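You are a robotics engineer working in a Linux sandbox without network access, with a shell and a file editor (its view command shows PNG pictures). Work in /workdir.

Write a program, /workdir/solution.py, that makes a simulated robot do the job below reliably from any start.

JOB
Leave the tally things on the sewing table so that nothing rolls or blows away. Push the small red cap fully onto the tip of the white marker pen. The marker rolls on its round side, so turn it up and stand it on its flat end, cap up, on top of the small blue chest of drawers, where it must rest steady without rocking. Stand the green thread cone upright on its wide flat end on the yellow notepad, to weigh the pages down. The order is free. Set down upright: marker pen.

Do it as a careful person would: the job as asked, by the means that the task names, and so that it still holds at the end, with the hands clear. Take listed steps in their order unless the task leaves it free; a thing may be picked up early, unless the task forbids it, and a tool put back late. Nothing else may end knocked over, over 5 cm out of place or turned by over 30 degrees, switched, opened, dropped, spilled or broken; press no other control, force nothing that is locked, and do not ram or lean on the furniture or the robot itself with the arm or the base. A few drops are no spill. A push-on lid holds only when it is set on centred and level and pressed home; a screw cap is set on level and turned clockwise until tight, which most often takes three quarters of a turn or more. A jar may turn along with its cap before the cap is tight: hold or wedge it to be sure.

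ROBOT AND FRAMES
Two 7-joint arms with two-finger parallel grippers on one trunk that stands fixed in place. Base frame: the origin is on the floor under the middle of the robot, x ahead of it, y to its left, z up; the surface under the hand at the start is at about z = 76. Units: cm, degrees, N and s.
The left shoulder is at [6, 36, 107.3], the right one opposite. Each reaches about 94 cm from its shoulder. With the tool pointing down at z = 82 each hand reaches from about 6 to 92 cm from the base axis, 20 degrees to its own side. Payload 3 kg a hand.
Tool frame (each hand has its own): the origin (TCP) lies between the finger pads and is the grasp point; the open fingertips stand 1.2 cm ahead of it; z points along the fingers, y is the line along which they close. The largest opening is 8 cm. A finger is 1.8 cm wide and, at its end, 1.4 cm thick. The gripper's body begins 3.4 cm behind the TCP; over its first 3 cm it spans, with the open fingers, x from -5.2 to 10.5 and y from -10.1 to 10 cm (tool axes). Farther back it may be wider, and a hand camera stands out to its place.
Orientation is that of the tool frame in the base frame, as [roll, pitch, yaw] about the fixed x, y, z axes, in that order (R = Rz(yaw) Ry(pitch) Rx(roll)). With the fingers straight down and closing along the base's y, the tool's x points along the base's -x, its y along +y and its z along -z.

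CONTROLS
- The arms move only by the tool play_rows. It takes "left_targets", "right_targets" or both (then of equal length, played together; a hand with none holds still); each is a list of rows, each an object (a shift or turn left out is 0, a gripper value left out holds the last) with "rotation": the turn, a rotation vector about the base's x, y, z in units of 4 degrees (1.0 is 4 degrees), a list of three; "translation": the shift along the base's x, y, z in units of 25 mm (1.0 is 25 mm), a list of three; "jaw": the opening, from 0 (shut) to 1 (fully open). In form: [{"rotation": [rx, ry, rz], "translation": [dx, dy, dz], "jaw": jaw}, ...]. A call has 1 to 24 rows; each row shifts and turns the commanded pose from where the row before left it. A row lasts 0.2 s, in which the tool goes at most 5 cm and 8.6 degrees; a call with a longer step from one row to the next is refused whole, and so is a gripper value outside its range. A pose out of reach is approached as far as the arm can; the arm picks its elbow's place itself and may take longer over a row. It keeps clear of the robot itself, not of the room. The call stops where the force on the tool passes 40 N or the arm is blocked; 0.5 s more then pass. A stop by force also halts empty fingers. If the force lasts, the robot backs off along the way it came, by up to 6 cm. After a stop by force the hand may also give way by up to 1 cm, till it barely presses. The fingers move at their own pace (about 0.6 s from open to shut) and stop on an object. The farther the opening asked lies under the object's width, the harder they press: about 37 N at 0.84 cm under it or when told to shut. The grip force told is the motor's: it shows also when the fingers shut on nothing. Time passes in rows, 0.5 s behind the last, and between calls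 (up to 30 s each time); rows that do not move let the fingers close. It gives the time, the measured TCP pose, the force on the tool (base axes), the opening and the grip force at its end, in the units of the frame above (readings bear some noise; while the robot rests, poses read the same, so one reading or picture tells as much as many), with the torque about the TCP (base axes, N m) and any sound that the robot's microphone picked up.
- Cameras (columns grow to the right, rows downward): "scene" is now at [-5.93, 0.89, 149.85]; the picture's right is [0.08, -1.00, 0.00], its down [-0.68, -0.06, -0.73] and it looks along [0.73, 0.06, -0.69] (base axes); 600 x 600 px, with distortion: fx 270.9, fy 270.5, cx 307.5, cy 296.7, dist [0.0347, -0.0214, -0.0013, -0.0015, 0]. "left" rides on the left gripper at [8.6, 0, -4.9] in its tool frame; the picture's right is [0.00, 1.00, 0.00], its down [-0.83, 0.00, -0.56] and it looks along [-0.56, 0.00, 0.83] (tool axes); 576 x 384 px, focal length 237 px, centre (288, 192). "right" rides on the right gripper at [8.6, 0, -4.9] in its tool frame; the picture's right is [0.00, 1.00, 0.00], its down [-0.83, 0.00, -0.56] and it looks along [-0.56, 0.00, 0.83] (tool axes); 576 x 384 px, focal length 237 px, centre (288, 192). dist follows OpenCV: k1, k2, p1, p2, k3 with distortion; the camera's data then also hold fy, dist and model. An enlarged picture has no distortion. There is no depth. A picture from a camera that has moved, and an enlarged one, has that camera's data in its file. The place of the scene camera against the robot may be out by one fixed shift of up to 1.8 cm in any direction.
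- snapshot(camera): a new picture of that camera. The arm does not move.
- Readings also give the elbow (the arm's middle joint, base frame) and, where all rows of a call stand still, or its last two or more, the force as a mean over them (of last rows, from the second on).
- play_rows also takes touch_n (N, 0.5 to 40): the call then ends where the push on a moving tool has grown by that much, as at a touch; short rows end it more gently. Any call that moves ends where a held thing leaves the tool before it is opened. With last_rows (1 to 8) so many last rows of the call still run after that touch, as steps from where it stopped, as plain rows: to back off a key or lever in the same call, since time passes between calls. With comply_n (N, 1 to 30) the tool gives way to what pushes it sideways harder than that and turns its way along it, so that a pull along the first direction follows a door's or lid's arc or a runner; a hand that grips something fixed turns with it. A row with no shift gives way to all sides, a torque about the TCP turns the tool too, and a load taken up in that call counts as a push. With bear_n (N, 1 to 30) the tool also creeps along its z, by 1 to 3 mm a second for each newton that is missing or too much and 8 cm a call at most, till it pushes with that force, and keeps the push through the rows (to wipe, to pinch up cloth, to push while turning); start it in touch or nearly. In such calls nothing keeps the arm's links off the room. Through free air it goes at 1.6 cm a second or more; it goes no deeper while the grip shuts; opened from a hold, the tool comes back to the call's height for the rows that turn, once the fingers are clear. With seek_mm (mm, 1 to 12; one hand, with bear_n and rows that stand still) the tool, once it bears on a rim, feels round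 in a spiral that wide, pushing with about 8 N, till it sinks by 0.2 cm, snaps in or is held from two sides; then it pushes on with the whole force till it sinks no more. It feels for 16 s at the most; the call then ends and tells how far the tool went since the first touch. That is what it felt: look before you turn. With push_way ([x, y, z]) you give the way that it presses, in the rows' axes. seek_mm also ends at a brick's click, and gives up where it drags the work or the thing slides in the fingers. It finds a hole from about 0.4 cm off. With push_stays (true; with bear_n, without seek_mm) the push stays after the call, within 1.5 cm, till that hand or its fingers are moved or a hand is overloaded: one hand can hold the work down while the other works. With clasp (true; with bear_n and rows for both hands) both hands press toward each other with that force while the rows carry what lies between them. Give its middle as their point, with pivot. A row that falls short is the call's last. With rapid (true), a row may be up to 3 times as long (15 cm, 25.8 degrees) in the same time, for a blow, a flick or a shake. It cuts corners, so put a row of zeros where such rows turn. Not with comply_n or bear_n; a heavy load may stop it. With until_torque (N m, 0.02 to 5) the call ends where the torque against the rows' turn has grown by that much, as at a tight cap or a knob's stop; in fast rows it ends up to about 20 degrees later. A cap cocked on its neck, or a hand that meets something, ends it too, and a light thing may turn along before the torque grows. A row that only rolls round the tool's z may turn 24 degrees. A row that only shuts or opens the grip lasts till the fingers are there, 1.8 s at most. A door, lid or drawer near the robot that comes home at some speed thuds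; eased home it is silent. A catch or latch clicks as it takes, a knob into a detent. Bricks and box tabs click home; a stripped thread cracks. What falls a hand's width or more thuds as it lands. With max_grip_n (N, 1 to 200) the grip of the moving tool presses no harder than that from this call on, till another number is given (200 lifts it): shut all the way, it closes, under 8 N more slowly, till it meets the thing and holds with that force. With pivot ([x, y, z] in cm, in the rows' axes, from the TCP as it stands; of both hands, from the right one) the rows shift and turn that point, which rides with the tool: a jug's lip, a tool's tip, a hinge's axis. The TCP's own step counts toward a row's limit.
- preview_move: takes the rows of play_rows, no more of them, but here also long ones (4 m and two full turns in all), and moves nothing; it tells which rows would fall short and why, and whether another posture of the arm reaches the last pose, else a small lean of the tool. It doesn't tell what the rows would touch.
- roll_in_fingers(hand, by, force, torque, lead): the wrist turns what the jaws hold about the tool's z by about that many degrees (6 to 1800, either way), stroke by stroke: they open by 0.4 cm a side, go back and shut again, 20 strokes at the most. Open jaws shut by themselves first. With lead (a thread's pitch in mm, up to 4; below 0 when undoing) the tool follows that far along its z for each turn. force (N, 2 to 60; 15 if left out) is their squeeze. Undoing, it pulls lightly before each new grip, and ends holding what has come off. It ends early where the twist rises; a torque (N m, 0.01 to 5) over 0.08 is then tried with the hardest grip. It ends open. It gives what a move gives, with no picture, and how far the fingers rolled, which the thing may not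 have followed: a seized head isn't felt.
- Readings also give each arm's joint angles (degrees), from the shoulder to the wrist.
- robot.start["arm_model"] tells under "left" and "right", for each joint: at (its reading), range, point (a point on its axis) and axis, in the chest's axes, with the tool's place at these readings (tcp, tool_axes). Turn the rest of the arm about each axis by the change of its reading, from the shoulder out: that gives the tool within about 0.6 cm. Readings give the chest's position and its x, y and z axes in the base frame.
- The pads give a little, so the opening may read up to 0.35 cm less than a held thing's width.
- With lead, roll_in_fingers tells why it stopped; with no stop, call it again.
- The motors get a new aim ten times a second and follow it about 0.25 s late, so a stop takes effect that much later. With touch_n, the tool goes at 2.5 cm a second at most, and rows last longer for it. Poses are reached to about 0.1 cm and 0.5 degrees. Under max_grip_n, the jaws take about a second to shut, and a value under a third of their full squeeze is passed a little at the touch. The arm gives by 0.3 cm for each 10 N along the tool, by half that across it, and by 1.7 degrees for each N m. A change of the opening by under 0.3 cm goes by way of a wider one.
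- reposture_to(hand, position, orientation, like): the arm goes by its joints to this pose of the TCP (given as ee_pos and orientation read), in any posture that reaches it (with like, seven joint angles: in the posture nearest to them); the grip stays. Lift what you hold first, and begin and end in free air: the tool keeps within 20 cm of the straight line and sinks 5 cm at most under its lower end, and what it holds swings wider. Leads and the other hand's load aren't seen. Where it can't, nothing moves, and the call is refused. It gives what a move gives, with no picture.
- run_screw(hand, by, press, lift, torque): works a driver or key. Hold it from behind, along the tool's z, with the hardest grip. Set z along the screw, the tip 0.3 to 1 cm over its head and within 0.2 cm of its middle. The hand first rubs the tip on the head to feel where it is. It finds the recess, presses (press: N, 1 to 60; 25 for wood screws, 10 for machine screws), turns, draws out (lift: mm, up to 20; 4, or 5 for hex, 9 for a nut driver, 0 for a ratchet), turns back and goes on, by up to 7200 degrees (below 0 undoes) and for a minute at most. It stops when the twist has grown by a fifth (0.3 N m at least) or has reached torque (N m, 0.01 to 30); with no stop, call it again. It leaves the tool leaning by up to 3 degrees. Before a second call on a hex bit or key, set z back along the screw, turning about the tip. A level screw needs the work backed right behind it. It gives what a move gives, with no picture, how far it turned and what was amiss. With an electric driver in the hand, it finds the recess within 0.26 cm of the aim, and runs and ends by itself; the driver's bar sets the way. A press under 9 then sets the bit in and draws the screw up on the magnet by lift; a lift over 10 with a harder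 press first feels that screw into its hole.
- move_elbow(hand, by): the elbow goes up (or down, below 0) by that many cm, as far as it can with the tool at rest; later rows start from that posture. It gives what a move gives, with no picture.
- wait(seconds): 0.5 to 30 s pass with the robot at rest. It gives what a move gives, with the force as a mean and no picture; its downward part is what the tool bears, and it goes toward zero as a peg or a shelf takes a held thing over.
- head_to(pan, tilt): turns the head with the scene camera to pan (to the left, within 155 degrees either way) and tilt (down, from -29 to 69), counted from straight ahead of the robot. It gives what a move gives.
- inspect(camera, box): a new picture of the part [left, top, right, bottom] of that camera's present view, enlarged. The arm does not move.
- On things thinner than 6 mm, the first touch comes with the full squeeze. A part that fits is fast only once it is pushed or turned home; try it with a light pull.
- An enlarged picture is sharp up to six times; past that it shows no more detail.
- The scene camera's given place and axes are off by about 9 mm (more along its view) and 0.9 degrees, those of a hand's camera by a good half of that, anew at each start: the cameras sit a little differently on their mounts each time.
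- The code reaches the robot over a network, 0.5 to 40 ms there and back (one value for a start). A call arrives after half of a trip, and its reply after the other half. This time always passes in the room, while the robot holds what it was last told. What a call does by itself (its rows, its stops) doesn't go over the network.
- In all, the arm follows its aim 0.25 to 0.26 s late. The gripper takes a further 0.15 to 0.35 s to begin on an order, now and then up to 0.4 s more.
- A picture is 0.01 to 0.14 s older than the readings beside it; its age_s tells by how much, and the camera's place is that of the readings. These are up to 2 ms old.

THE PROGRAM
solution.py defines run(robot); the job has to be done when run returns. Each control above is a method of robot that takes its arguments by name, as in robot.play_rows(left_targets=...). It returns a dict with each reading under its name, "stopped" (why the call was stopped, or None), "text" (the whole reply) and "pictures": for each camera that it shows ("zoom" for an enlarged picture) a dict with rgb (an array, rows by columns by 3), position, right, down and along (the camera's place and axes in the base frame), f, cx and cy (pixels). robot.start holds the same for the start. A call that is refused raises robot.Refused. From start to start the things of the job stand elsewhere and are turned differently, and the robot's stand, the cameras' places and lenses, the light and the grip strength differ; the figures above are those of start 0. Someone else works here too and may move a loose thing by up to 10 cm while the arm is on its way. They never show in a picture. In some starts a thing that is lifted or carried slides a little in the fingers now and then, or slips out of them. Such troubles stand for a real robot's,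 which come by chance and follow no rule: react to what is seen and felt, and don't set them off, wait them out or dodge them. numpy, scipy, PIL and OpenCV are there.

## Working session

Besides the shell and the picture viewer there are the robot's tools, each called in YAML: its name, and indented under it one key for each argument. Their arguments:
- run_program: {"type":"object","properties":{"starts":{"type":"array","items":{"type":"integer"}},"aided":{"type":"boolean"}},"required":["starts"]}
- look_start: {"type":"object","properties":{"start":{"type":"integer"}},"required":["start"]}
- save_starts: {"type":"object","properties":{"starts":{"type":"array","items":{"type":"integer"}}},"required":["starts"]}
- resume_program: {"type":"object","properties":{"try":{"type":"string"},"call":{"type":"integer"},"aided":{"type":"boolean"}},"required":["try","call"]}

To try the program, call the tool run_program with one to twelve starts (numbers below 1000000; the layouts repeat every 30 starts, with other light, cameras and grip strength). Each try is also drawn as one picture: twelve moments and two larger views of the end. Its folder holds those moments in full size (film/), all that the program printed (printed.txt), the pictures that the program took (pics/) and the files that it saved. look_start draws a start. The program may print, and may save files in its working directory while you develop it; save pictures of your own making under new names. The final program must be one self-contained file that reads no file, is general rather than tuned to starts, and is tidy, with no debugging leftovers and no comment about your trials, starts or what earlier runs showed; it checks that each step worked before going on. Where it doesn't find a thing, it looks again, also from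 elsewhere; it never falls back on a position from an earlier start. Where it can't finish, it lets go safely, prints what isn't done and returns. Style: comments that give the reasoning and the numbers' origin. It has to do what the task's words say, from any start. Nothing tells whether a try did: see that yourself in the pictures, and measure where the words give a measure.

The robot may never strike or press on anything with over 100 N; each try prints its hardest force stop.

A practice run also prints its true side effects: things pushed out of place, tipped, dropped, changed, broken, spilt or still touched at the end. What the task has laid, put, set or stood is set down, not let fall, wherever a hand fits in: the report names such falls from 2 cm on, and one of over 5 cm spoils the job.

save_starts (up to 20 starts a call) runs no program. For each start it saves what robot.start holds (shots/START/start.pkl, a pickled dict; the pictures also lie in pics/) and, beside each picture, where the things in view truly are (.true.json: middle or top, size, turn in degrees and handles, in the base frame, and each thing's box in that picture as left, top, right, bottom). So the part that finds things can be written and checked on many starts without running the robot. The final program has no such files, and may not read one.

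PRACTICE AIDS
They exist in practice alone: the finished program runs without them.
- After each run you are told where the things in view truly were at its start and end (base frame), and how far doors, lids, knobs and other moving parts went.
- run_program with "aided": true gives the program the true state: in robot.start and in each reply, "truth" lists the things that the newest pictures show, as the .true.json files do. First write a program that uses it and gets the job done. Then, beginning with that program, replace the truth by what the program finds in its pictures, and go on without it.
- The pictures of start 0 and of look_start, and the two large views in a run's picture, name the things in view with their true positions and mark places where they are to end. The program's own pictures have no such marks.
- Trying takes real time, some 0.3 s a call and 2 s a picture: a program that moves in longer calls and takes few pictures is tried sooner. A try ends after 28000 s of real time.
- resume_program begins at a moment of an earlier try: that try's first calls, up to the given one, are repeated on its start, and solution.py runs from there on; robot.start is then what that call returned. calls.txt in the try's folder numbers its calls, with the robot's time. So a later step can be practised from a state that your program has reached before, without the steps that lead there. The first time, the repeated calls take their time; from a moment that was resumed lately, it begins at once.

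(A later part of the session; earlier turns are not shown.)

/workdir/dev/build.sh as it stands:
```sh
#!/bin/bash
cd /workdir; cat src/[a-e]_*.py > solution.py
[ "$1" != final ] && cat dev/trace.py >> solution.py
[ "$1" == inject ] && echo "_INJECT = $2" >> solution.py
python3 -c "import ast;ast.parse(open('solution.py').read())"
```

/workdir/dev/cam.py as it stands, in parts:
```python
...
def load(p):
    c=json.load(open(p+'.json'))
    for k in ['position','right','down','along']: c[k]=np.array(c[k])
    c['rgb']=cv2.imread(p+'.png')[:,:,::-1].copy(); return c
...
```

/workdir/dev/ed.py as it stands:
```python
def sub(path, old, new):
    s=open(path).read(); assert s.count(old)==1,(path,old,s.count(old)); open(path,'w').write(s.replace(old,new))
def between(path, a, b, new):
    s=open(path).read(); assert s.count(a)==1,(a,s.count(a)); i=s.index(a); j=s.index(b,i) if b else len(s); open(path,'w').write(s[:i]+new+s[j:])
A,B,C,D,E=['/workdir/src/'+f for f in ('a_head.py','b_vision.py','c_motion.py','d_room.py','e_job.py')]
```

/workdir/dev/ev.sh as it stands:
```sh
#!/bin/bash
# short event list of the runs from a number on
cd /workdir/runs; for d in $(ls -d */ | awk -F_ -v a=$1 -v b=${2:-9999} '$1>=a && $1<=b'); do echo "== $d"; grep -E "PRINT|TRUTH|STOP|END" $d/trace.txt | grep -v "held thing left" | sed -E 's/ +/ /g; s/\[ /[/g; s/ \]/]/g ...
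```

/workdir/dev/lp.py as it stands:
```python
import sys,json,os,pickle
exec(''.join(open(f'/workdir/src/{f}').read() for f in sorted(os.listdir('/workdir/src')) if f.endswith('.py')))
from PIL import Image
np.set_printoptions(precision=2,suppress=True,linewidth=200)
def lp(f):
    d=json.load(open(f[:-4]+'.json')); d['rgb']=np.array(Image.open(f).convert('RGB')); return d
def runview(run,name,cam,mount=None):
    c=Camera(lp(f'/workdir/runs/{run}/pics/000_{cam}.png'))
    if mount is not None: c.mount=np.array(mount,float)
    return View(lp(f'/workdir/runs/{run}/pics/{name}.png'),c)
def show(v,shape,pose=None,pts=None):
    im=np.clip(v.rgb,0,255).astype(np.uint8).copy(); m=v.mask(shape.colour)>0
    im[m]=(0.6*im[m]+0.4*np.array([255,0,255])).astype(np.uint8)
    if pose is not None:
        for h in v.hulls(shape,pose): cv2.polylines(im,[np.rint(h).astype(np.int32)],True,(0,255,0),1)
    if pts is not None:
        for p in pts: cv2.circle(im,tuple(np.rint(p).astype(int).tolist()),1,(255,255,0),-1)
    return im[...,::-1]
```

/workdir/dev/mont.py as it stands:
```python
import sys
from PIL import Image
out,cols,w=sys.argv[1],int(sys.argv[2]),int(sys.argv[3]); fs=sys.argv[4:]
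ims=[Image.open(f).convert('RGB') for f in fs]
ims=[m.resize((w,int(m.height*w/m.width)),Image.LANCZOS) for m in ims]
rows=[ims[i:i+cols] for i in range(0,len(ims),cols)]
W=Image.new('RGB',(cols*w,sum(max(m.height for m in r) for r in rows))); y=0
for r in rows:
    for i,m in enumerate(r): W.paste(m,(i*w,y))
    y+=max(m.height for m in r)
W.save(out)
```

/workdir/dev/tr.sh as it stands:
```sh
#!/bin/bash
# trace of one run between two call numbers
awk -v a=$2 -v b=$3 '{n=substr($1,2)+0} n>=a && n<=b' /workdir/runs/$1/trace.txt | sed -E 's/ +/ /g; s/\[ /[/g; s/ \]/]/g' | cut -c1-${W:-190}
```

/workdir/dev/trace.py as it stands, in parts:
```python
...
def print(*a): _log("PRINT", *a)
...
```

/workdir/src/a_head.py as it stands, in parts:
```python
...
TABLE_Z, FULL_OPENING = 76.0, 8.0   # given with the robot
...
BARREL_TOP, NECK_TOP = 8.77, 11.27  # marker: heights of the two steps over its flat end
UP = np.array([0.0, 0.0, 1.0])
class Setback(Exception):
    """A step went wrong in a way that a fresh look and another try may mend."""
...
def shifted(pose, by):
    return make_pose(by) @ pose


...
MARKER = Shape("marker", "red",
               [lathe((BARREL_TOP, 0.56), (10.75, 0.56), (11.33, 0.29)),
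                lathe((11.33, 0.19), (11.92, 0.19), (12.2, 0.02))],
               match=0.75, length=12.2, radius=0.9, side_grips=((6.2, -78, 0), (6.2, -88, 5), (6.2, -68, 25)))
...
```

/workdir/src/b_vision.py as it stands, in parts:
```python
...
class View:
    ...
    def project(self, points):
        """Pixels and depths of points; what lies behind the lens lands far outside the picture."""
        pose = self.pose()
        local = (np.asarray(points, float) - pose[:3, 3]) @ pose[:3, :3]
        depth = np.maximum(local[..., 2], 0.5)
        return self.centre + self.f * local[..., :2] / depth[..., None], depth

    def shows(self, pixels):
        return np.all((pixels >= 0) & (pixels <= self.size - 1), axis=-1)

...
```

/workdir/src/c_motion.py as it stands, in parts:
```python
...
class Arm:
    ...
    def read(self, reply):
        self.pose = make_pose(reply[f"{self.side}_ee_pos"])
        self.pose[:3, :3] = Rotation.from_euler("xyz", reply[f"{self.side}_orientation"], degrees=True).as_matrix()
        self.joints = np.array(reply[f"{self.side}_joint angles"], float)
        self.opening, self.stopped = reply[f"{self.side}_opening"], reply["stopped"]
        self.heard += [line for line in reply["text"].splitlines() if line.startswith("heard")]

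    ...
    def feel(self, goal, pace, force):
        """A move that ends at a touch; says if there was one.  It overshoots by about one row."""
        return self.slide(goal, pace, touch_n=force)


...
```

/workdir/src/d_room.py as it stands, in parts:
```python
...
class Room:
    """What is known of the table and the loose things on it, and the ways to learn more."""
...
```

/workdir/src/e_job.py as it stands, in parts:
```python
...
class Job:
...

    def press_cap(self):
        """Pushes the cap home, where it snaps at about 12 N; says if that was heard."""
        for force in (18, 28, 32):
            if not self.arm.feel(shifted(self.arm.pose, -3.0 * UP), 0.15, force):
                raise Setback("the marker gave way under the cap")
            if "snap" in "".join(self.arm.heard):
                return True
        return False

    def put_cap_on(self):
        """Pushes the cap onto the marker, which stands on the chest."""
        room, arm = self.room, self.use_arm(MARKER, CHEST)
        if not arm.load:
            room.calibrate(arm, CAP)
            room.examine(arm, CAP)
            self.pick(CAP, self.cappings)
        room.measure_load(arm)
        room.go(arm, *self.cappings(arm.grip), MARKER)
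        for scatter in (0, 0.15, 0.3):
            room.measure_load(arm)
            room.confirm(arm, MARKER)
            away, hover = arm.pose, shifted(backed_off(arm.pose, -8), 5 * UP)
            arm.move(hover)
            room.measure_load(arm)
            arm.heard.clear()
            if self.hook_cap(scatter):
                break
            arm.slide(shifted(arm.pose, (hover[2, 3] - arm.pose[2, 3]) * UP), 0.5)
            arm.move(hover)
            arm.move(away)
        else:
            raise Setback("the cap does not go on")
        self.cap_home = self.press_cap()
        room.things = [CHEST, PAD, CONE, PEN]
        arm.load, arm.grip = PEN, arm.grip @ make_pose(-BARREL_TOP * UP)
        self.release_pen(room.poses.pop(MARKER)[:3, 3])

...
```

run_program:
  starts: [47,50,53,54]
  aided: true

```text
start 47: the program ran to its end; ended at 245 s after 184 calls; force stops 0; side effects: none; picture: runs/027_start47/film.png
truly, at the start (base frame, cm): marker pen middle [61.9, 30.9, 76.9], turned 124.0 degrees; small parts chest middle [76.6, 11.4, 82.1], turned -14.0 degrees; green thread cone middle [70.6, -32.1, 82.0], turned 46.0 degrees; tally pad middle [92.9, -29.4, 76.4], turned -93.0 degrees; marker cap middle [58.0, 19.8, 78.3], turned 180.0 degrees; red thread cone middle [73.5, -4.0, 89.0], turned 180.0 degrees; handwheel middle [88.3, 19.5, 96.2], turned to 0.0 degrees (shut 0.0, open 360.0)
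truly, at the end (base frame, cm): marker pen middle [75.3, 12.6, 94.3], turned -84.0 degrees; small parts chest middle [76.6, 11.4, 82.1], turned -14.0 degrees; green thread cone middle [92.7, -29.1, 82.8], turned 58.0 degrees; tally pad middle [92.9, -29.4, 76.4], turned -93.0 degrees
truly, parts that move: handwheel turns from 0 (shut) to 360 (open) degrees: 0 at the start, 0 to 0 on the way, 0 at the end; stitch length dial turns from -105 (shut) to 105 (open) degrees: -15 at the start, -15 to -15 on the way, -15 at the end; reverse lever turns from 0 (shut) to 25 (open) degrees: -0 at the start, -0 to -0 on the way, -0 at the end; bobbin winder latch turns from -35 (shut) to 10 (open) degrees: -35 at the start, -35 to -35 on the way, -35 at the end; bobbin winder spindle turns from 0 (shut) to 360 (open) degrees: 0 at the start, 0 to 0 on the way, 0 at the end; upper parts drawer slides from 0 (shut) to 110 (open) mm: 0 at the start, 0 to 0 on the way, 0 at the end; needle lamp switch turns from -40 (shut) to 40 (open) degrees: -40 at the start, -40 to -40 on the way, -40 at the end; speed dial turns from -90 (shut) to 90 (open) degrees: 0 at the start, 0 to 0 on the way, 0 at the end

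start 50: the program ran to its end; ended at 1428 s after 1095 calls; force stops 0; side effects: none; picture: runs/027_start50/film.png
truly, at the start (base frame, cm): marker pen middle [61.9, 35.9, 76.9], turned 124.0 degrees; small parts chest middle [79.1, 14.9, 82.1], turned 84.0 degrees; green thread cone middle [56.1, -12.8, 82.0], turned -30.0 degrees; tally pad middle [92.0, -22.2, 76.4], turned -85.0 degrees; marker cap middle [58.0, 24.8, 78.3], turned 180.0 degrees; red thread cone middle [73.5, 1.0, 89.0], turned 180.0 degrees; upper parts drawer middle [79.2, 15.6, 83.7], slid to 0.0 (shut 0.0, open 11.0); handwheel middle [88.3, 24.5, 96.2], turned to 0.0 degrees (shut 0.0, open 360.0); lower parts drawer middle [79.2, 15.6, 77.9], slid to 0.0 (shut 0.0, open 11.0)
truly, at the end (base frame, cm): marker pen middle [75.4, 16.5, 89.1], turned 132.0 degrees; small parts chest middle [79.1, 14.9, 82.1], turned 84.0 degrees; green thread cone middle [91.6, -22.1, 82.8], turned -85.0 degrees; tally pad middle [92.0, -22.2, 76.4], turned -85.0 degrees
truly, parts that move: upper parts drawer slides from 0 (shut) to 110 (open) mm: 0 at the start, 0 to 0 on the way, 0 at the end; handwheel turns from 0 (shut) to 360 (open) degrees: 0 at the start, 0 to 0 on the way, 0 at the end; lower parts drawer slides from 0 (shut) to 110 (open) mm: 0 at the start, 0 to 0 on the way, 0 at the end; bobbin winder latch turns from -35 (shut) to 10 (open) degrees: -35 at the start, -35 to -35 on the way, -35 at the end; stitch length dial turns from -105 (shut) to 105 (open) degrees: -15 at the start, -15 to -15 on the way, -15 at the end; reverse lever turns from 0 (shut) to 25 (open) degrees: -0 at the start, -0 to -0 on the way, -0 at the end; needle lamp switch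 turns from -40 (shut) to 40 (open) degrees: -40 at the start, -40 to -40 on the way, -40 at the end; bobbin winder spindle turns from 0 (shut) to 360 (open) degrees: 0 at the start, 0 to 0 on the way, 0 at the end

start 53: the program ran to its end; ended at 983 s after 812 calls; force stops 0; side effects: none; picture: runs/027_start53/film.png
truly, at the start (base frame, cm): marker pen middle [66.9, 25.9, 76.9], turned 124.0 degrees; small parts chest middle [82.0, 7.5, 82.1], turned -53.0 degrees; green thread cone middle [64.0, -31.4, 82.0], turned 22.0 degrees; tally pad middle [85.9, -34.0, 76.4], turned 87.0 degrees; marker cap middle [63.0, 14.8, 78.3], turned 180.0 degrees; red thread cone middle [78.5, -9.0, 89.0], turned 180.0 degrees
truly, at the end (base frame, cm): marker pen middle [75.1, 11.0, 94.3], turned -105.0 degrees; small parts chest middle [82.0, 7.5, 82.1], turned -53.0 degrees; green thread cone middle [87.3, -34.1, 82.8], turned 38.0 degrees; tally pad middle [85.9, -34.0, 76.4], turned 87.0 degrees; marker cap middle [75.0, 10.9, 99.3], turned 130.0 degrees
truly, parts that move: upper parts drawer slides from 0 (shut) to 110 (open) mm: 0 at the start, 0 to 0 on the way, 0 at the end; handwheel turns from 0 (shut) to 360 (open) degrees: 0 at the start, 0 to 0 on the way, 0 at the end; stitch length dial turns from -105 (shut) to 105 (open) degrees: -15 at the start, -15 to -15 on the way, -15 at the end; reverse lever turns from 0 (shut) to 25 (open) degrees: -0 at the start, -0 to -0 on the way, -0 at the end; bobbin winder latch turns from -35 (shut) to 10 (open) degrees: -35 at the start, -35 to -35 on the way, -35 at the end; speed dial turns from -90 (shut) to 90 (open) degrees: 0 at the start, 0 to 0 on the way, 0 at the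 end; bobbin winder spindle turns from 0 (shut) to 360 (open) degrees: 0 at the start, 0 to 0 on the way, 0 at the end; needle lamp switch turns from -40 (shut) to 40 (open) degrees: -40 at the start, -40 to -40 on the way, -40 at the end

start 54: the program ran to its end; ended at 208 s after 160 calls; force stops 0; side effects: none; picture: runs/027_start54/film.png
truly, at the start (base frame, cm): marker pen middle [61.9, 30.9, 76.9], turned 124.0 degrees; small parts chest middle [81.3, 24.4, 82.1], turned 153.0 degrees; green thread cone middle [57.0, -34.8, 82.0], turned -105.0 degrees; tally pad middle [77.0, -24.8, 76.4], turned -16.0 degrees; marker cap middle [58.0, 19.8, 78.3], turned 180.0 degrees; red thread cone middle [73.5, -4.0, 89.0], turned 180.0 degrees; upper parts drawer middle [80.7, 24.7, 83.7], slid to 0.0 (shut 0.0, open 11.0); handwheel middle [88.3, 19.5, 96.2], turned to 0.0 degrees (shut 0.0, open 360.0); lower parts drawer middle [80.7, 24.7, 77.9], slid to 0.0 (shut 0.0, open 11.0); bobbin winder latch middle [93.3, 16.9, 102.0], turned to -35.0 degrees (shut -35.0, open 10.0)
truly, at the end (base frame, cm): marker pen middle [77.3, 25.4, 94.3], turned -91.0 degrees; small parts chest middle [81.3, 24.4, 82.1], turned 153.0 degrees; green thread cone middle [77.1, -25.9, 82.8], turned -106.0 degrees; tally pad middle [77.0, -24.8, 76.4], turned -16.0 degrees
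truly, parts that move: upper parts drawer slides from 0 (shut) to 110 (open) mm: 0 at the start, 0 to 0 on the way, 0 at the end; handwheel turns from 0 (shut) to 360 (open) degrees: 0 at the start, 0 to 0 on the way, 0 at the end; lower parts drawer slides from 0 (shut) to 110 (open) mm: 0 at the start, 0 to 0 on the way, 0 at the end; bobbin winder latch turns from -35 (shut) to 10 (open) degrees: -35 at the start, -35 to -35 on the way, -35 at the end; stitch length dial turns from -105 (shut) to 105 (open) degrees: -15 at the start, -15 to -15 on the way, -15 at the end; reverse lever turns from 0 (shut) to 25 (open) degrees: -0 at the start, -0 to -0 on the way, -0 at the end; speed dial turns from -90 (shut) to 90 (open) degrees: 0 at the start, 0 to 0 on the way, 0 at the end; bobbin winder spindle turns from 0 (shut) to 360 (open) degrees: 0 at the start, 0 to 0 on the way, 0 at the end
```

```bash
cd /workdir && W=120 dev/ev.sh 27 | awk '/^==/{n=0} n++<42'
```

```text
== 027_start47/
[36 36s] take cone right grip 28 open 5.25
[78 92s] take marker left grip 78 open 1.65
[112 140s] take cap left grip 20 open 2.08
[115 142s] injected tilt -8
[140 183s] hook False [0.26, -0.01, 0.13, 0.01, -0.03, 0.04]
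[165 216s] hook True [0.33, 0.01, -0.28, -0.57, -0.83, -1.17]
[169 219s] lean 7.6 foot [-1.12 1.07 0.02]
[170 221s] TRUTH moved marker cap [76.5, 11.1, 99.3] [75.4, 12.4, 99.7] 130 130 2 play_rows
[184 245s] Done.
[184 245s] END real 228
== 027_start50/
[38 41s] take cone right grip 28 open 5.17
[71 92s] TRUTH moved marker pen [61.9, 35.9, 76.9] [60.4, 33.7, 76.9] 124 -62 90 play_rows
[73 92s] TRUTH moved marker pen [60.3, 33.5, 76.9] [59.3, 31.2, 76.9] -63 -95 90 inspect
[73 92s] ! the marker has moved
[90 115s] take marker left grip 78 open 1.63
[124 162s] take cap left grip 20 open 2.11
[127 165s] injected tilt -8
[153 206s] hook True [0.55, 0.07, 0.19, 0.1, 0.05, -0.13]
[154 211s] ! the marker gave way under the cap
[156 215s] TRUTH moved marker pen [78.6, 15.3, 95.2] [73.9, 17, 96] 112 126 7 play_rows
[157 218s] TRUTH moved marker pen [73.9, 17, 96] [78.3, 15, 95.3] 126 137 8 play_rows
[160 223s] TRUTH moved marker pen [78.3, 14.9, 95.3] [70.6, 19.4, 96.8] 137 117 13 play_rows
[161 227s] TRUTH moved marker pen [70.6, 19.4, 96.8] [77.3, 16.2, 102.3] 117 106 8 play_rows
[165 227s] ! the marker is not where it was
[166 232s] TRUTH moved marker pen [77.3, 16.2, 102.3] [77.4, 16.2, 104.5] 106 106 8 play_rows
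[198 278s] ! cannot find the marker
[199 286s] TRUTH moved marker pen [77.2, 16, 104.5] [72.5, 14.6, 94.3] 131 133 15 play_rows
[200 286s] carry stop 2.5 True [73.22 15.96 100.38] goal [60.68 24.65 82.54] F [1. 1.4 1.5] [11. 23. 4. 102. 17. 40. -5.
[202 288s] TRUTH moved marker pen [72.5, 14.7, 94.3] [73.4, 15.2, 94.1] 133 134 24 play_rows
[202 288s] TRUTH moved marker cap [73.2, 15.6, 99.2] [74.6, 16.6, 98.8] 166 165 24 play_rows
[203 291s] TRUTH moved marker pen [73.4, 15.2, 94.1] [75.4, 16.5, 89.1] 134 132 90 play_rows
[203 291s] TRUTH moved marker cap [74.6, 16.6, 98.8] [79.2, 19.8, 89.2] 165 132 90 play_rows
[244 346s] ! cannot find the marker
[282 399s] ! cannot find the marker
[320 448s] ! cannot find the marker
[358 494s] ! cannot find the marker
[393 538s] ! cannot find the marker
[429 580s] ! cannot find the marker
[468 629s] ! cannot find the marker
[503 676s] ! cannot find the marker
[548 734s] ! cannot find the marker
[584 780s] ! cannot find the marker
[620 822s] ! cannot find the marker
[663 873s] ! cannot find the marker
[702 919s] ! cannot find the marker
[738 960s] ! cannot find the marker
[769 999s] ! cannot find the marker
[809 1049s] ! cannot find the marker
[851 1106s] ! cannot find the marker
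[885 1146s] ! cannot find the marker
[914 1180s] ! cannot find the marker
== 027_start53/
[34 38s] take cone right grip 10 open 5.32
[80 94s] take marker left grip 78 open 1.66
[116 142s] take cap left grip 20 open 2.13
[119 144s] injected tilt 8
[145 185s] hook True [0.34, 0.46, 0.25, 0.16, 0.05, -0]
[146 190s] ! the marker gave way under the cap
[148 194s] TRUTH moved marker pen [82.5, 7.2, 95] [78.3, 10.4, 97.1] -77 -89 5 play_rows
[149 197s] TRUTH moved marker pen [78.3, 10.4, 97.1] [82.3, 7.1, 95.2] -89 -102 8 play_rows
[152 200s] TRUTH moved marker pen [82.4, 7.1, 95.2] [80.5, 9.5, 99.2] -102 -105 8 play_rows
[153 201s] TRUTH moved marker pen [80.5, 9.5, 99.2] [80.1, 9.8, 101.4] -105 -105 8 play_rows
[156 201s] ! the marker is not where it was
[157 203s] TRUTH moved marker pen [80.1, 9.8, 101.4] [80.1, 9.7, 103.3] -105 -105 8 play_rows
[188 242s] ! cannot find the marker
[189 252s] TRUTH moved marker pen [79.8, 9.4, 103.3] [74.8, 11.6, 94.4] -130 -105 6 play_rows
[189 252s] carry stop 2.5 True [74.31 12.09 100.47] goal [64.45 15.64 82.46] F [0.8 0. 0.7] [32. 26. -16. 100. 35. 37. -
[219 283s] ! cannot find the marker
[248 316s] ! cannot find the marker
[279 354s] ! cannot find the marker
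[284 364s] ! the left arm finds no free way
[286 366s] ! the left arm finds no free way
[296 380s] ! the marker is not where it was
[324 412s] ! cannot find the marker
[351 434s] ! cannot find the marker
[379 466s] ! cannot find the marker
[410 495s] ! cannot find the marker
[443 537s] ! cannot find the marker
[448 546s] ! the left arm finds no free way
[449 548s] ! the left arm finds no free way
[450 551s] ! the left arm finds no free way
[451 553s] ! the left arm finds no free way
[452 556s] ! the left arm finds no free way
[453 559s] ! the left arm finds no free way
[454 562s] ! the left arm finds no free way
[455 564s] ! the left arm finds no free way
[456 567s] ! the left arm finds no free way
[457 570s] ! the left arm finds no free way
[458 571s] ! the left arm finds no free way
[459 572s] ! the left arm finds no free way
[460 572s] ! the left arm finds no free way
[461 574s] ! the left arm finds no free way
[462 574s] ! the left arm finds no free way
== 027_start54/
[36 38s] take cone right grip 10 open 5.11
[78 93s] take marker left grip 78 open 1.67
[113 136s] take cap left grip 20 open 2.09
[116 138s] injected tilt -8
[141 181s] hook True [0.35, 0, 0, -0.27, -0.51, -0.88]
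[145 184s] lean 6.1 foot [-1.1 -0.29 0.09]
[146 185s] TRUTH moved marker cap [79.1, 25.5, 99.3] [77.8, 25.4, 99.8] -166 -166 3 play_rows
[160 208s] Done.
[160 208s] END real 200
```

```bash
cd /workdir; dev/tr.sh 027_start50 150 156;  python3 - <<'EOF'
exec(open('dev/ed.py').read())
between(E,'    def press_cap(','    def put_cap_on(','''    def press_cap(self):
        """Pushes the cap home, where it snaps at about 12 N; says if that was heard.

        The aim lies 2.5 cm deeper, as the arm gives and the cap may slide in the fingers.
        """
        arm = self.arm
        way = self.room.poses[MARKER][2, 3] + BARREL_TOP - (arm.pose @ arm.grip)[2, 3]
        aim = shifted(arm.pose, (way - 2.5) * UP)
        for force in (18, 28, 32):
            resisted = arm.feel(aim, 0.15, force)
            if "snap" in "".join(arm.heard):
                return True
            if not resisted:
                raise Setback("the marker gave way under the cap")
        return False

''')
EOF
dev/build.sh inject '{"tilt":8}'
```

```text
[153 206s] feel 4 True [79.14 14.66 102.21] goal [79.19 14.55 99.98] F [-0.3 0.9 0.7] [14. 35. 2. 79. 2. 55. -17.]
[153 206s] PRINT hook True [0.55, 0.07, 0.19, 0.1, 0.05, -0.13]
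[154 211s] heard: snap
[154 211s] feel 18 False [79.14 14.64 100.48] goal [79.14 14.66 99.21] F [-1. 0.5 15.1] [14. 36. 2. 80. 2. 52. -17.]
[154 211s] PRINT Trying again: the marker gave way under the cap
[155 212s] feel 4 False [79.15 14.67 101.39] goal [79.14 14.64 102.48] F [0.3 0.5 0.4] [14. 35. 2. 79. 2. 54. -17.]
[156 215s] TRUTH moved marker pen [78.6, 15.3, 95.2] [73.9, 17.0, 96.0] 112.0 126.0 7 play_rows
```

```bash
cd /workdir && dev/build.sh inject '{"tilt":5,"cap":0.5,"marker":0.4,"cone":0.6}' && tail -1 solution.py
```

```text
_INJECT = {"tilt":5,"cap":0.5,"marker":0.4,"cone":0.6}
```

run_program:
  starts: [60,61,62,63,64,65,66,67]
  aided: true

```text
start 60: the program ran to its end; ended at 270 s after 215 calls; force stops 0; side effects: none; picture: runs/028_start60/film.png
truly, at the start (base frame, cm): marker pen middle [61.9, 25.9, 76.9], turned 124.0 degrees; small parts chest middle [79.3, 28.1, 82.1], turned -99.0 degrees; green thread cone middle [54.9, -26.2, 82.0], turned -90.0 degrees; tally pad middle [77.0, -28.2, 76.4], turned 179.0 degrees; red thread cone middle [73.5, -9.0, 89.0], turned 180.0 degrees; marker cap middle [58.0, 14.8, 78.3], turned 180.0 degrees; upper parts drawer middle [79.2, 27.3, 83.7], slid to 0.0 (shut 0.0, open 11.0); handwheel middle [88.3, 14.5, 96.2], turned to 0.0 degrees (shut 0.0, open 360.0); spare presser foot middle [75.8, 26.6, 78.1], turned -99.0 degrees; lower parts drawer middle [79.2, 27.3, 77.9], slid to 0.0 (shut 0.0, open 11.0)
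truly, at the end (base frame, cm): marker pen middle [78.5, 26.4, 94.3], turned -150.0 degrees; small parts chest middle [79.3, 28.1, 82.1], turned -99.0 degrees; green thread cone middle [77.4, -27.1, 82.8], turned -47.0 degrees; tally pad middle [77.0, -28.2, 76.4], turned 179.0 degrees
truly, parts that move: upper parts drawer slides from 0 (shut) to 110 (open) mm: 0 at the start, 0 to 0 on the way, 0 at the end; handwheel turns from 0 (shut) to 360 (open) degrees: 0 at the start, 0 to 0 on the way, 0 at the end; lower parts drawer slides from 0 (shut) to 110 (open) mm: 0 at the start, 0 to 0 on the way, 0 at the end; stitch length dial turns from -105 (shut) to 105 (open) degrees: -15 at the start, -15 to -15 on the way, -15 at the end; reverse lever turns from 0 (shut) to 25 (open) degrees: -0 at the start, -0 to -0 on the way, -0 at the end; speed dial turns from -90 (shut) to 90 (open) degrees: 0 at the start, 0 to 0 on the way, 0 at the end; stitch button slides from 0 (shut) to 3 (open) mm: -0 at the start, -0 to -0 on the way, -0 at the end; bobbin winder spindle turns from 0 (shut) to 360 (open) degrees: 0 at the start, 0 to 0 on the way, 0 at the end

start 61: the program ran to its end; ended at 448 s after 329 calls; force stops 0; side effects: none; picture: runs/028_start61/film.png
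truly, at the start (base frame, cm): marker pen middle [61.9, 30.9, 76.9], turned 124.0 degrees; small parts chest middle [78.5, 12.6, 82.1], turned 126.0 degrees; green thread cone middle [55.0, -27.3, 82.0], turned -87.0 degrees; tally pad middle [81.7, -22.1, 76.4], turned -177.0 degrees; marker cap middle [58.0, 19.8, 78.3], turned 180.0 degrees; upper parts drawer middle [78.1, 13.2, 83.7], slid to 0.0 (shut 0.0, open 11.0); handwheel middle [88.3, 19.5, 96.2], turned to 0.0 degrees (shut 0.0, open 360.0); lower parts drawer middle [78.1, 13.2, 77.9], slid to 0.0 (shut 0.0, open 11.0); red thread cone middle [73.5, -4.0, 89.0], turned 180.0 degrees; bobbin winder latch middle [93.3, 16.9, 102.0], turned to -35.0 degrees (shut -35.0, open 10.0); stitch length dial middle [96.5, 25.6, 92.8], turned to -15.0 degrees (shut -105.0, open 105.0); reverse lever middle [96.3, 26.0, 86.8], turned to -0.0 degrees (shut 0.0, open 25.0)
truly, at the end (base frame, cm): marker pen middle [78.5, 14.4, 94.3], turned -65.0 degrees; small parts chest middle [79.3, 12.5, 82.1], turned 125.0 degrees; green thread cone middle [83.4, -22.9, 82.8], turned -164.0 degrees; tally pad middle [81.7, -22.1, 76.4], turned -177.0 degrees
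truly, parts that move: upper parts drawer slides from 0 (shut) to 110 (open) mm: 0 at the start, 0 to 0.3 on the way, 0.3 at the end; handwheel turns from 0 (shut) to 360 (open) degrees: 0 at the start, 0 to 0 on the way, 0 at the end; lower parts drawer slides from 0 (shut) to 110 (open) mm: 0 at the start, 0 to 0.1 on the way, 0.1 at the end; bobbin winder latch turns from -35 (shut) to 10 (open) degrees: -35 at the start, -35 to -35 on the way, -35 at the end; stitch length dial turns from -105 (shut) to 105 (open) degrees: -15 at the start, -15 to -15 on the way, -15 at the end; reverse lever turns from 0 (shut) to 25 (open) degrees: -0 at the start, -0 to -0 on the way, -0 at the end; speed dial turns from -90 (shut) to 90 (open) degrees: 0 at the start, 0 to 0 on the way, 0 at the end; bobbin winder spindle turns from 0 (shut) to 360 (open) degrees: 0 at the start, 0 to 0 on the way, 0 at the end

start 62: the program ran to its end; ended at 218 s after 158 calls; force stops 0; side effects: none; picture: runs/028_start62/film.png
truly, at the start (base frame, cm): marker pen middle [66.9, 25.9, 76.9], turned 124.0 degrees; small parts chest middle [83.1, 5.2, 82.1], turned -179.0 degrees; green thread cone middle [62.7, -40.8, 82.0], turned -163.0 degrees; tally pad middle [94.3, -33.2, 76.4], turned -175.0 degrees; marker cap middle [63.0, 14.8, 78.3], turned 180.0 degrees; red thread cone middle [78.5, -9.0, 89.0], turned 180.0 degrees; upper parts drawer middle [82.4, 5.2, 83.7], slid to 0.0 (shut 0.0, open 11.0); handwheel middle [93.3, 14.5, 96.2], turned to 0.0 degrees (shut 0.0, open 360.0); lower parts drawer middle [82.4, 5.2, 77.9], slid to 0.0 (shut 0.0, open 11.0); bobbin winder latch middle [98.3, 11.8, 102.0], turned to -35.0 degrees (shut -35.0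, open 10.0)
truly, at the end (base frame, cm): marker pen middle [82.1, 6.0, 94.3], turned -97.0 degrees; small parts chest middle [83.1, 5.2, 82.1], turned -179.0 degrees; green thread cone middle [95.0, -32.0, 82.8], turned -115.0 degrees; tally pad middle [94.3, -33.2, 76.4], turned -175.0 degrees
truly, parts that move: upper parts drawer slides from 0 (shut) to 110 (open) mm: 0 at the start, 0 to 0 on the way, 0 at the end; handwheel turns from 0 (shut) to 360 (open) degrees: 0 at the start, 0 to 0 on the way, 0 at the end; lower parts drawer slides from 0 (shut) to 110 (open) mm: 0 at the start, 0 to 0 on the way, 0 at the end; bobbin winder latch turns from -35 (shut) to 10 (open) degrees: -35 at the start, -35 to -35 on the way, -35 at the end; stitch length dial turns from -105 (shut) to 105 (open) degrees: -15 at the start, -15 to -15 on the way, -15 at the end; reverse lever turns from 0 (shut) to 25 (open) degrees: -0 at the start, -0 to -0 on the way, -0 at the end; bobbin winder spindle turns from 0 (shut) to 360 (open) degrees: 0 at the start, 0 to 0 on the way, 0 at the end; needle lamp switch turns from -40 (shut) to 40 (open) degrees: -40 at the start, -40 to -40 on the way, -40 at the end

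start 63: the program ran to its end; ended at 445 s after 355 calls; force stops 0; side effects: none; picture: runs/028_start63/film.png
truly, at the start (base frame, cm): marker pen middle [61.9, 35.9, 76.9], turned 124.0 degrees; small parts chest middle [79.4, 24.6, 82.1], turned 80.0 degrees; green thread cone middle [59.2, -25.9, 82.0], turned 170.0 degrees; tally pad middle [78.5, -18.4, 76.4], turned 13.0 degrees; red thread cone middle [73.5, 1.0, 89.0], turned 180.0 degrees; marker cap middle [58.0, 24.8, 78.3], turned 180.0 degrees; handwheel middle [88.3, 24.5, 96.2], turned to 0.0 degrees (shut 0.0, open 360.0); upper parts drawer middle [79.5, 25.3, 83.7], slid to 0.0 (shut 0.0, open 11.0); bobbin winder latch middle [93.3, 21.9, 102.0], turned to -35.0 degrees (shut -35.0, open 10.0)
truly, at the end (base frame, cm): marker pen middle [79.5, 24.5, 94.3], turned -84.0 degrees; small parts chest middle [79.4, 24.6, 82.1], turned 80.0 degrees; green thread cone middle [78.9, -19.8, 82.8], turned 158.0 degrees; tally pad middle [78.5, -18.4, 76.4], turned 13.0 degrees
truly, parts that move: handwheel turns from 0 (shut) to 360 (open) degrees: 0 at the start, 0 to 0 on the way, 0 at the end; upper parts drawer slides from 0 (shut) to 110 (open) mm: 0 at the start, 0 to 0 on the way, 0 at the end; bobbin winder latch turns from -35 (shut) to 10 (open) degrees: -35 at the start, -35 to -35 on the way, -35 at the end; lower parts drawer slides from 0 (shut) to 110 (open) mm: 0 at the start, 0 to 0 on the way, 0 at the end; stitch length dial turns from -105 (shut) to 105 (open) degrees: -15 at the start, -15 to -15 on the way, -15 at the end; reverse lever turns from 0 (shut) to 25 (open) degrees: -0 at the start, -0 to -0 on the way, -0 at the end; speed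 dial turns from -90 (shut) to 90 (open) degrees: 0 at the start, 0 to 0 on the way, 0 at the end; bobbin winder spindle turns from 0 (shut) to 360 (open) degrees: 0 at the start, 0 to 0 on the way, 0 at the end

start 64: the program ran to its end; ended at 766 s after 721 calls; force stops 59, the hardest at 61 N; side effects: handwheel was changed; speed dial was changed; picture: runs/028_start64/film.png
truly, at the start (base frame, cm): marker pen middle [61.9, 30.9, 76.9], turned 124.0 degrees; small parts chest middle [81.9, 20.8, 82.1], turned -96.0 degrees; green thread cone middle [56.0, -16.7, 82.0], turned 17.0 degrees; tally pad middle [75.3, -28.9, 76.4], turned 5.0 degrees; handwheel middle [88.3, 19.5, 96.2], turned to 0.0 degrees (shut 0.0, open 360.0); red thread cone middle [73.5, -4.0, 89.0], turned 180.0 degrees; marker cap middle [58.0, 19.8, 78.3], turned 180.0 degrees; bobbin winder latch middle [93.3, 16.9, 102.0], turned to -35.0 degrees (shut -35.0, open 10.0); upper parts drawer middle [81.8, 20.0, 83.7], slid to 0.0 (shut 0.0, open 11.0); bobbin winder spindle middle [96.5, 17.4, 101.4], turned to 0.0 degrees (shut 0.0, open 360.0); stitch length dial middle [96.5, 25.6, 92.8], turned to -15.0 degrees (shut -105.0, open 105.0); lower parts drawer middle [81.8, 20.0, 77.9], slid to 0.0 (shut 0.0, open 11.0); reverse lever middle [96.3, 26.0, 86.8], turned to -0.0 degrees (shut 0.0, open 25.0)
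truly, at the end (base frame, cm): marker pen middle [61.9, 30.9, 76.9], turned 124.0 degrees; small parts chest middle [81.9, 20.8, 82.1], turned -96.0 degrees; green thread cone middle [56.0, -16.7, 82.0], turned 17.0 degrees; tally pad middle [75.3, -28.9, 76.4], turned 5.0 degrees; red thread cone middle [73.5, -4.0, 89.0], turned 180.0 degrees; hand brush middle [110.0, -7.0, 79.9], turned -176.0 degrees; marker cap middle [58.0, 19.8, 78.3], turned 180.0 degrees; bobbin winder latch middle [93.3, 16.9, 102.0], turned to -35.0 degrees (shut -35.0, open 10.0)
truly, parts that move: handwheel turns from 0 (shut) to 360 (open) degrees: 0 at the start, -29.9 to 0 on the way, -29.9 at the end; bobbin winder latch turns from -35 (shut) to 10 (open) degrees: -35 at the start, -35 to -34.2 on the way, -35 at the end; upper parts drawer slides from 0 (shut) to 110 (open) mm: 0 at the start, 0 to 0 on the way, 0 at the end; bobbin winder spindle turns from 0 (shut) to 360 (open) degrees: 0 at the start, 0 to 0 on the way, 0 at the end; stitch length dial turns from -105 (shut) to 105 (open) degrees: -15 at the start, -15 to -15 on the way, -15 at the end; lower parts drawer slides from 0 (shut) to 110 (open) mm: 0 at the start, 0 to 0 on the way, 0 at the end; reverse lever turns from 0 (shut) to 25 (open) degrees: -0 at the start, -0 to -0 on the way, -0 at the end; speed dial turns from -90 (shut) to 90 (open) degrees: 0 at the start, -90 to 0 on the way, -90 at the end

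start 65: the program ran to its end; ended at 497 s after 370 calls; force stops 0; side effects: marker/cap was dropped, not set down; picture: runs/028_start65/film.png
truly, at the start (base frame, cm): marker pen middle [61.8, 25.9, 76.9], turned 124.0 degrees; small parts chest middle [70.5, 8.1, 82.1], turned -1.0 degrees; green thread cone middle [60.0, -22.6, 82.0], turned -90.0 degrees; tally pad middle [85.7, -32.7, 76.4], turned 71.0 degrees; red thread cone middle [73.5, -9.0, 89.0], turned -180.0 degrees; marker cap middle [58.0, 14.8, 78.3], turned -180.0 degrees; handwheel middle [88.3, 14.5, 96.2], turned to 0.0 degrees (shut 0.0, open 360.0); bobbin winder latch middle [93.3, 11.9, 102.0], turned to -35.0 degrees (shut -35.0, open 10.0)
truly, at the end (base frame, cm): marker pen middle [70.8, 12.4, 94.3], turned -147.0 degrees; small parts chest middle [70.5, 8.1, 82.1], turned -1.0 degrees; green thread cone middle [89.0, -32.8, 82.8], turned -95.0 degrees; tally pad middle [85.8, -32.7, 76.4], turned 71.0 degrees
truly, parts that move: handwheel turns from 0 (shut) to 360 (open) degrees: 0 at the start, 0 to 0 on the way, 0 at the end; bobbin winder latch turns from -35 (shut) to 10 (open) degrees: -35 at the start, -35 to -35 on the way, -35 at the end; lower parts drawer slides from 0 (shut) to 110 (open) mm: 0 at the start, 0 to 0 on the way, 0 at the end; upper parts drawer slides from 0 (shut) to 110 (open) mm: 0 at the start, 0 to 0 on the way, 0 at the end; speed dial turns from -90 (shut) to 90 (open) degrees: 0 at the start, 0 to 0 on the way, 0 at the end; stitch length dial turns from -105 (shut) to 105 (open) degrees: -15 at the start, -15 to -15 on the way, -15 at the end; reverse lever turns from 0 (shut) to 25 (open) degrees: -0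 at the start, -0 to -0 on the way, -0 at the end; bobbin winder spindle turns from 0 (shut) to 360 (open) degrees: 0 at the start, 0 to 0 on the way, 0 at the end

start 66: the program ran to its end; ended at 1049 s after 526 calls; force stops 0; side effects: marker was dropped, not set down; picture: runs/028_start66/film.png
truly, at the start (base frame, cm): marker pen middle [66.9, 25.9, 76.9], turned 124.0 degrees; small parts chest middle [82.9, 10.3, 82.1], turned 5.0 degrees; green thread cone middle [62.8, -33.6, 82.0], turned -168.0 degrees; tally pad middle [86.7, -31.6, 76.4], turned 180.0 degrees; marker cap middle [63.0, 14.8, 78.3], turned 180.0 degrees; red thread cone middle [78.5, -9.0, 89.0], turned 180.0 degrees; handwheel middle [93.3, 14.5, 96.2], turned to 0.0 degrees (shut 0.0, open 360.0)
truly, at the end (base frame, cm): marker pen middle [72.2, 7.1, 76.9], turned 2.0 degrees; small parts chest middle [83.0, 9.6, 82.1], turned 7.0 degrees; green thread cone middle [87.1, -30.9, 82.8], turned 87.0 degrees; tally pad middle [86.7, -31.6, 76.4], turned 180.0 degrees
truly, parts that move: handwheel turns from 0 (shut) to 360 (open) degrees: 0 at the start, 0 to 0 on the way, 0 at the end; upper parts drawer slides from 0 (shut) to 110 (open) mm: 0 at the start, 0 to 0 on the way, 0 at the end; lower parts drawer slides from 0 (shut) to 110 (open) mm: 0 at the start, 0 to 0 on the way, 0 at the end; bobbin winder latch turns from -35 (shut) to 10 (open) degrees: -35 at the start, -35 to -35 on the way, -35 at the end; stitch length dial turns from -105 (shut) to 105 (open) degrees: -15 at the start, -15 to -15 on the way, -15 at the end; reverse lever turns from 0 (shut) to 25 (open) degrees: -0 at the start, -0 to -0 on the way, -0 at the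 end; speed dial turns from -90 (shut) to 90 (open) degrees: 0 at the start, 0 to 0 on the way, 0 at the end; bobbin winder spindle turns from 0 (shut) to 360 (open) degrees: 0 at the start, 0 to 0 on the way, 0 at the end

start 67: the program ran to its end; ended at 242 s after 186 calls; force stops 0; side effects: none; picture: runs/028_start67/film.png
truly, at the start (base frame, cm): marker pen middle [61.9, 25.9, 76.9], turned 124.0 degrees; small parts chest middle [80.4, 26.8, 82.1], turned -19.0 degrees; green thread cone middle [55.3, -21.8, 82.0], turned -85.0 degrees; tally pad middle [77.4, -36.1, 76.4], turned 98.0 degrees; red thread cone middle [73.5, -9.0, 89.0], turned 180.0 degrees; handwheel middle [88.3, 14.5, 96.2], turned to 0.0 degrees (shut 0.0, open 360.0); speed dial middle [93.9, 18.5, 103.7], turned to 0.0 degrees (shut -90.0, open 90.0); bobbin winder latch middle [93.3, 11.9, 102.0], turned to -35.0 degrees (shut -35.0, open 10.0); marker cap middle [58.0, 14.8, 78.3], turned 180.0 degrees; bobbin winder spindle middle [96.5, 12.4, 101.4], turned to 0.0 degrees (shut 0.0, open 360.0); stitch length dial middle [96.5, 20.6, 92.8], turned to -15.0 degrees (shut -105.0, open 105.0); reverse lever middle [96.3, 21.0, 86.8], turned to -0.0 degrees (shut 0.0, open 25.0)
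truly, at the end (base frame, cm): marker pen middle [81.3, 27.3, 94.3], turned -128.0 degrees; small parts chest middle [80.4, 26.8, 82.1], turned -19.0 degrees; green thread cone middle [78.7, -36.1, 82.8], turned 156.0 degrees; tally pad middle [77.4, -36.1, 76.4], turned 98.0 degrees
truly, parts that move: handwheel turns from 0 (shut) to 360 (open) degrees: 0 at the start, 0 to 0 on the way, 0 at the end; speed dial turns from -90 (shut) to 90 (open) degrees: 0 at the start, 0 to 0 on the way, 0 at the end; bobbin winder latch turns from -35 (shut) to 10 (open) degrees: -35 at the start, -35 to -35 on the way, -35 at the end; bobbin winder spindle turns from 0 (shut) to 360 (open) degrees: 0 at the start, 0 to 0 on the way, 0 at the end; stitch length dial turns from -105 (shut) to 105 (open) degrees: -15 at the start, -15 to -15 on the way, -15 at the end; reverse lever turns from 0 (shut) to 25 (open) degrees: -0 at the start, -0 to -0 on the way, -0 at the end; upper parts drawer slides from 0 (shut) to 110 (open) mm: 0 at the start, 0 to 0 on the way, 0 at the end; lower parts drawer slides from 0 (shut) to 110 (open) mm: 0 at the start, 0 to 0 on the way, 0 at the end
```

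```bash
cd /workdir; dev/tr.sh 028_start64 0 40 | cut -c1-170 | head -40; python3 dev/mont.py /tmp/m.png 3 520 runs/028_start64/pics/000_scene.png runs/028_start64/pics/000_left.png runs/028_start64/pics/000_right.png
```

```text
[1 0s] sight chest left None
[1 0s] sight pad left None
[1 0s] sight cone left None
[1 0s] sight cap left None
[1 0s] sight marker left None
[3 0s] sight chest right [81.87 20.86 76.] z[0. 0. 1.] h-96 iou 0.72 seen 0.68 | err [-0.03 0.06 0.] true tilt 0 yaw -96.0
[3 0s] sight pad right None
[3 0s] sight cone right None
[3 0s] sight cap right None
[3 0s] sight marker right None
[4 6s] go left [84.8 24.33 116.33] z[0.25 -0.04 -0.97] h172 [6. 43. 4. 45. -3. 77. 1.] 2.6s
[5 6s] sight pad left None
[5 6s] sight cone left None
[5 6s] sight cap left None
[5 6s] sight marker left None
[6 8s] go right [84.86 -23.87 116.14] z[0.25 0.04 -0.97] h-171 [7. 44. 3. 44. -2. 77. 0.] 1.4s
[7 8s] sight pad right None
[7 8s] sight cone right None
[7 8s] sight cap right None
[8 8s] sight marker right None
[9 13s] go right [93.31 -15.7 99.19] z[0.69 -0.16 -0.71] h168 [24. 60. -17. 54. -18. 30. 45.] 2.0s
[10 13s] sight pad right None
[10 13s] sight cone right None
[10 13s] sight cap right None
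[10 13s] sight marker right None
[11 15s] STOP stopped in row 6 (left hand): the force on the tool passed its limit at 40 N (the readings are from after the stop); the commanded pose is now the measured 
[11 15s] PRINT Trying again: the left arm was stopped: stopped in row 6 (left hand): the force on the tool passed its limit at 40 N (the readings are from after the stop)
[12 18s] feel 8 False [90.51 19.71 109.84] goal [90.41 19.72 109.88] F [-0.2 0. 0.2] [14. 47. -3. 55. -9. 48. 20.]
[13 18s] sight pad left None
[13 18s] sight cone left None
[13 18s] sight cap left None
[13 18s] sight marker left None
[14 18s] sight pad right None
[14 18s] sight cone right None
[14 18s] sight cap right None
[14 18s] sight marker right None
[15 20s] go left [84.71 24.56 116.32] z[0.26 -0.03 -0.97] h172 [7. 42. 3. 47. -3. 76. 1.] 1.1s
[16 20s] sight pad left None
[16 20s] sight cone left None
[16 20s] sight cap left None
```

View /tmp/m.png

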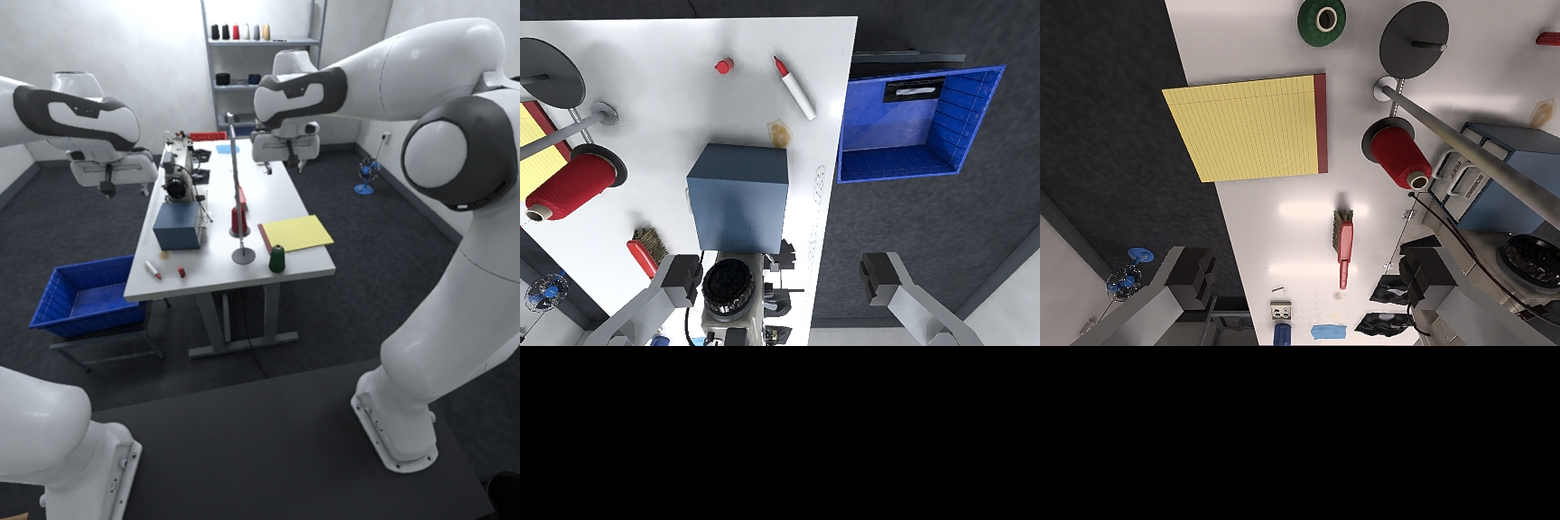

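```bash
cd /workdir && cat > /tmp/tb.py <<'EOF'
exec(open('/workdir/dev/lp.py').read())
run=sys.argv[1]
pics={n:lp(f'/workdir/runs/{run}/pics/000_{n}.png') for n in ('left','right','scene')}
st=pickle.load(open(f'/workdir/shots/{int(run.split("start")[1])%30}/start.pkl','rb')); st['pictures']=pics
class R: start=st
room=Room(R); print(room.table)
half=150; xs=np.arange(-half,half+1.0)
grid=np.stack([*np.meshgrid(xs,xs),np.full((301,301),TABLE_Z)],axis=-1); ims=[]; tot=0
for n,w in zip(pics,(1,1,.5)):
    view=room.view(n,pics[n]); pixels,depth=view.project(grid)
    u,v=np.moveaxis(np.clip(np.rint(pixels),0,view.size-1).astype(int),-1,0)
    seen=view.shows(pixels)&(depth>5)&(view.clear[v,u]>0); light=view.rgb.min(2)[v,u]; white=np.percentile(light[seen],90); print(n,white)
    e=seen*np.clip((light/white-0.47)*8,-1,1); ims.append(e); tot=tot+w*e
im=np.hstack([np.rot90((128+100*e)[60:240,150:],1)[:,::-1] for e in ims+[tot/2]])
cv2.imwrite('/tmp/m.png',cv2.resize(np.clip(im,0,255).astype(np.uint8),None,fx=2,fy=2))
EOF
python3 /tmp/tb.py 028_start64
```

```text
[[ 1.   0.   0.  87.5]
 [ 0.   1.   0.  -0.5]
 [ 0.   0.   1.  76. ]
 [ 0.   0.   0.   1. ]]
left 248.77816052970988
right 209.99610743619039
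scene 194.63496399390334
```

View /tmp/m.png

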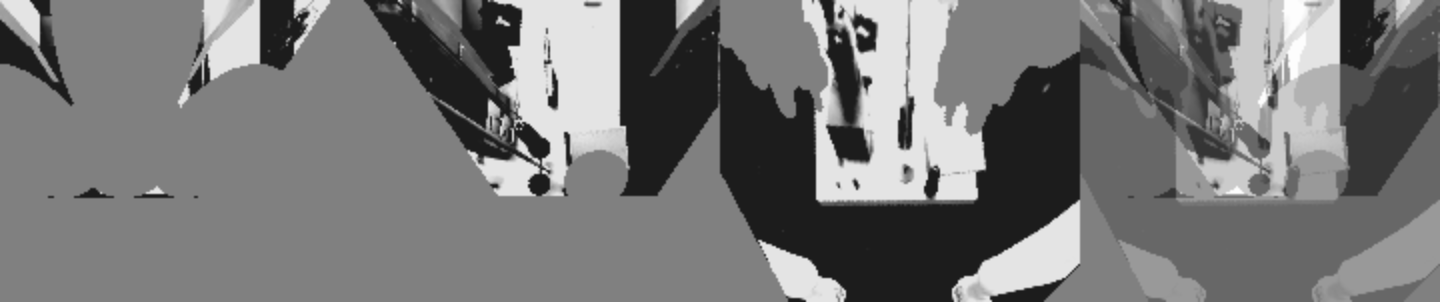

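save_starts:
  starts: [64,60,61,62,63,65,66,67,68,69,70,71,72,73,74,75,76,77,78,79]

```text
shots/64: start.pkl, pics/000_scene.true.json, pics/000_right.true.json, pics/000_left.true.json
shots/60: start.pkl, pics/000_scene.true.json, pics/000_right.true.json, pics/000_left.true.json
shots/61: start.pkl, pics/000_scene.true.json, pics/000_right.true.json, pics/000_left.true.json
shots/62: start.pkl, pics/000_scene.true.json, pics/000_right.true.json, pics/000_left.true.json
shots/63: start.pkl, pics/000_scene.true.json, pics/000_right.true.json, pics/000_left.true.json
shots/65: start.pkl, pics/000_scene.true.json, pics/000_right.true.json, pics/000_left.true.json
shots/66: start.pkl, pics/000_scene.true.json, pics/000_right.true.json, pics/000_left.true.json
shots/67: start.pkl, pics/000_scene.true.json, pics/000_right.true.json, pics/000_left.true.json
shots/68: start.pkl, pics/000_scene.true.json, pics/000_right.true.json, pics/000_left.true.json
shots/69: start.pkl, pics/000_scene.true.json, pics/000_right.true.json, pics/000_left.true.json
shots/70: start.pkl, pics/000_scene.true.json, pics/000_right.true.json, pics/000_left.true.json
shots/71: start.pkl, pics/000_scene.true.json, pics/000_right.true.json, pics/000_left.true.json
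shots/72: start.pkl, pics/000_scene.true.json, pics/000_right.true.json, pics/000_left.true.json
shots/73: start.pkl, pics/000_scene.true.json, pics/000_right.true.json, pics/000_left.true.json
shots/74: start.pkl, pics/000_scene.true.json, pics/000_right.true.json, pics/000_left.true.json
shots/75: start.pkl, pics/000_scene.true.json, pics/000_right.true.json, pics/000_left.true.json
shots/76: start.pkl, pics/000_scene.true.json, pics/000_right.true.json, pics/000_left.true.json
shots/77: start.pkl, pics/000_scene.true.json, pics/000_right.true.json, pics/000_left.true.json
shots/78: start.pkl, pics/000_scene.true.json, pics/000_right.true.json, pics/000_left.true.json
shots/79: start.pkl, pics/000_scene.true.json, pics/000_right.true.json, pics/000_left.true.json
```

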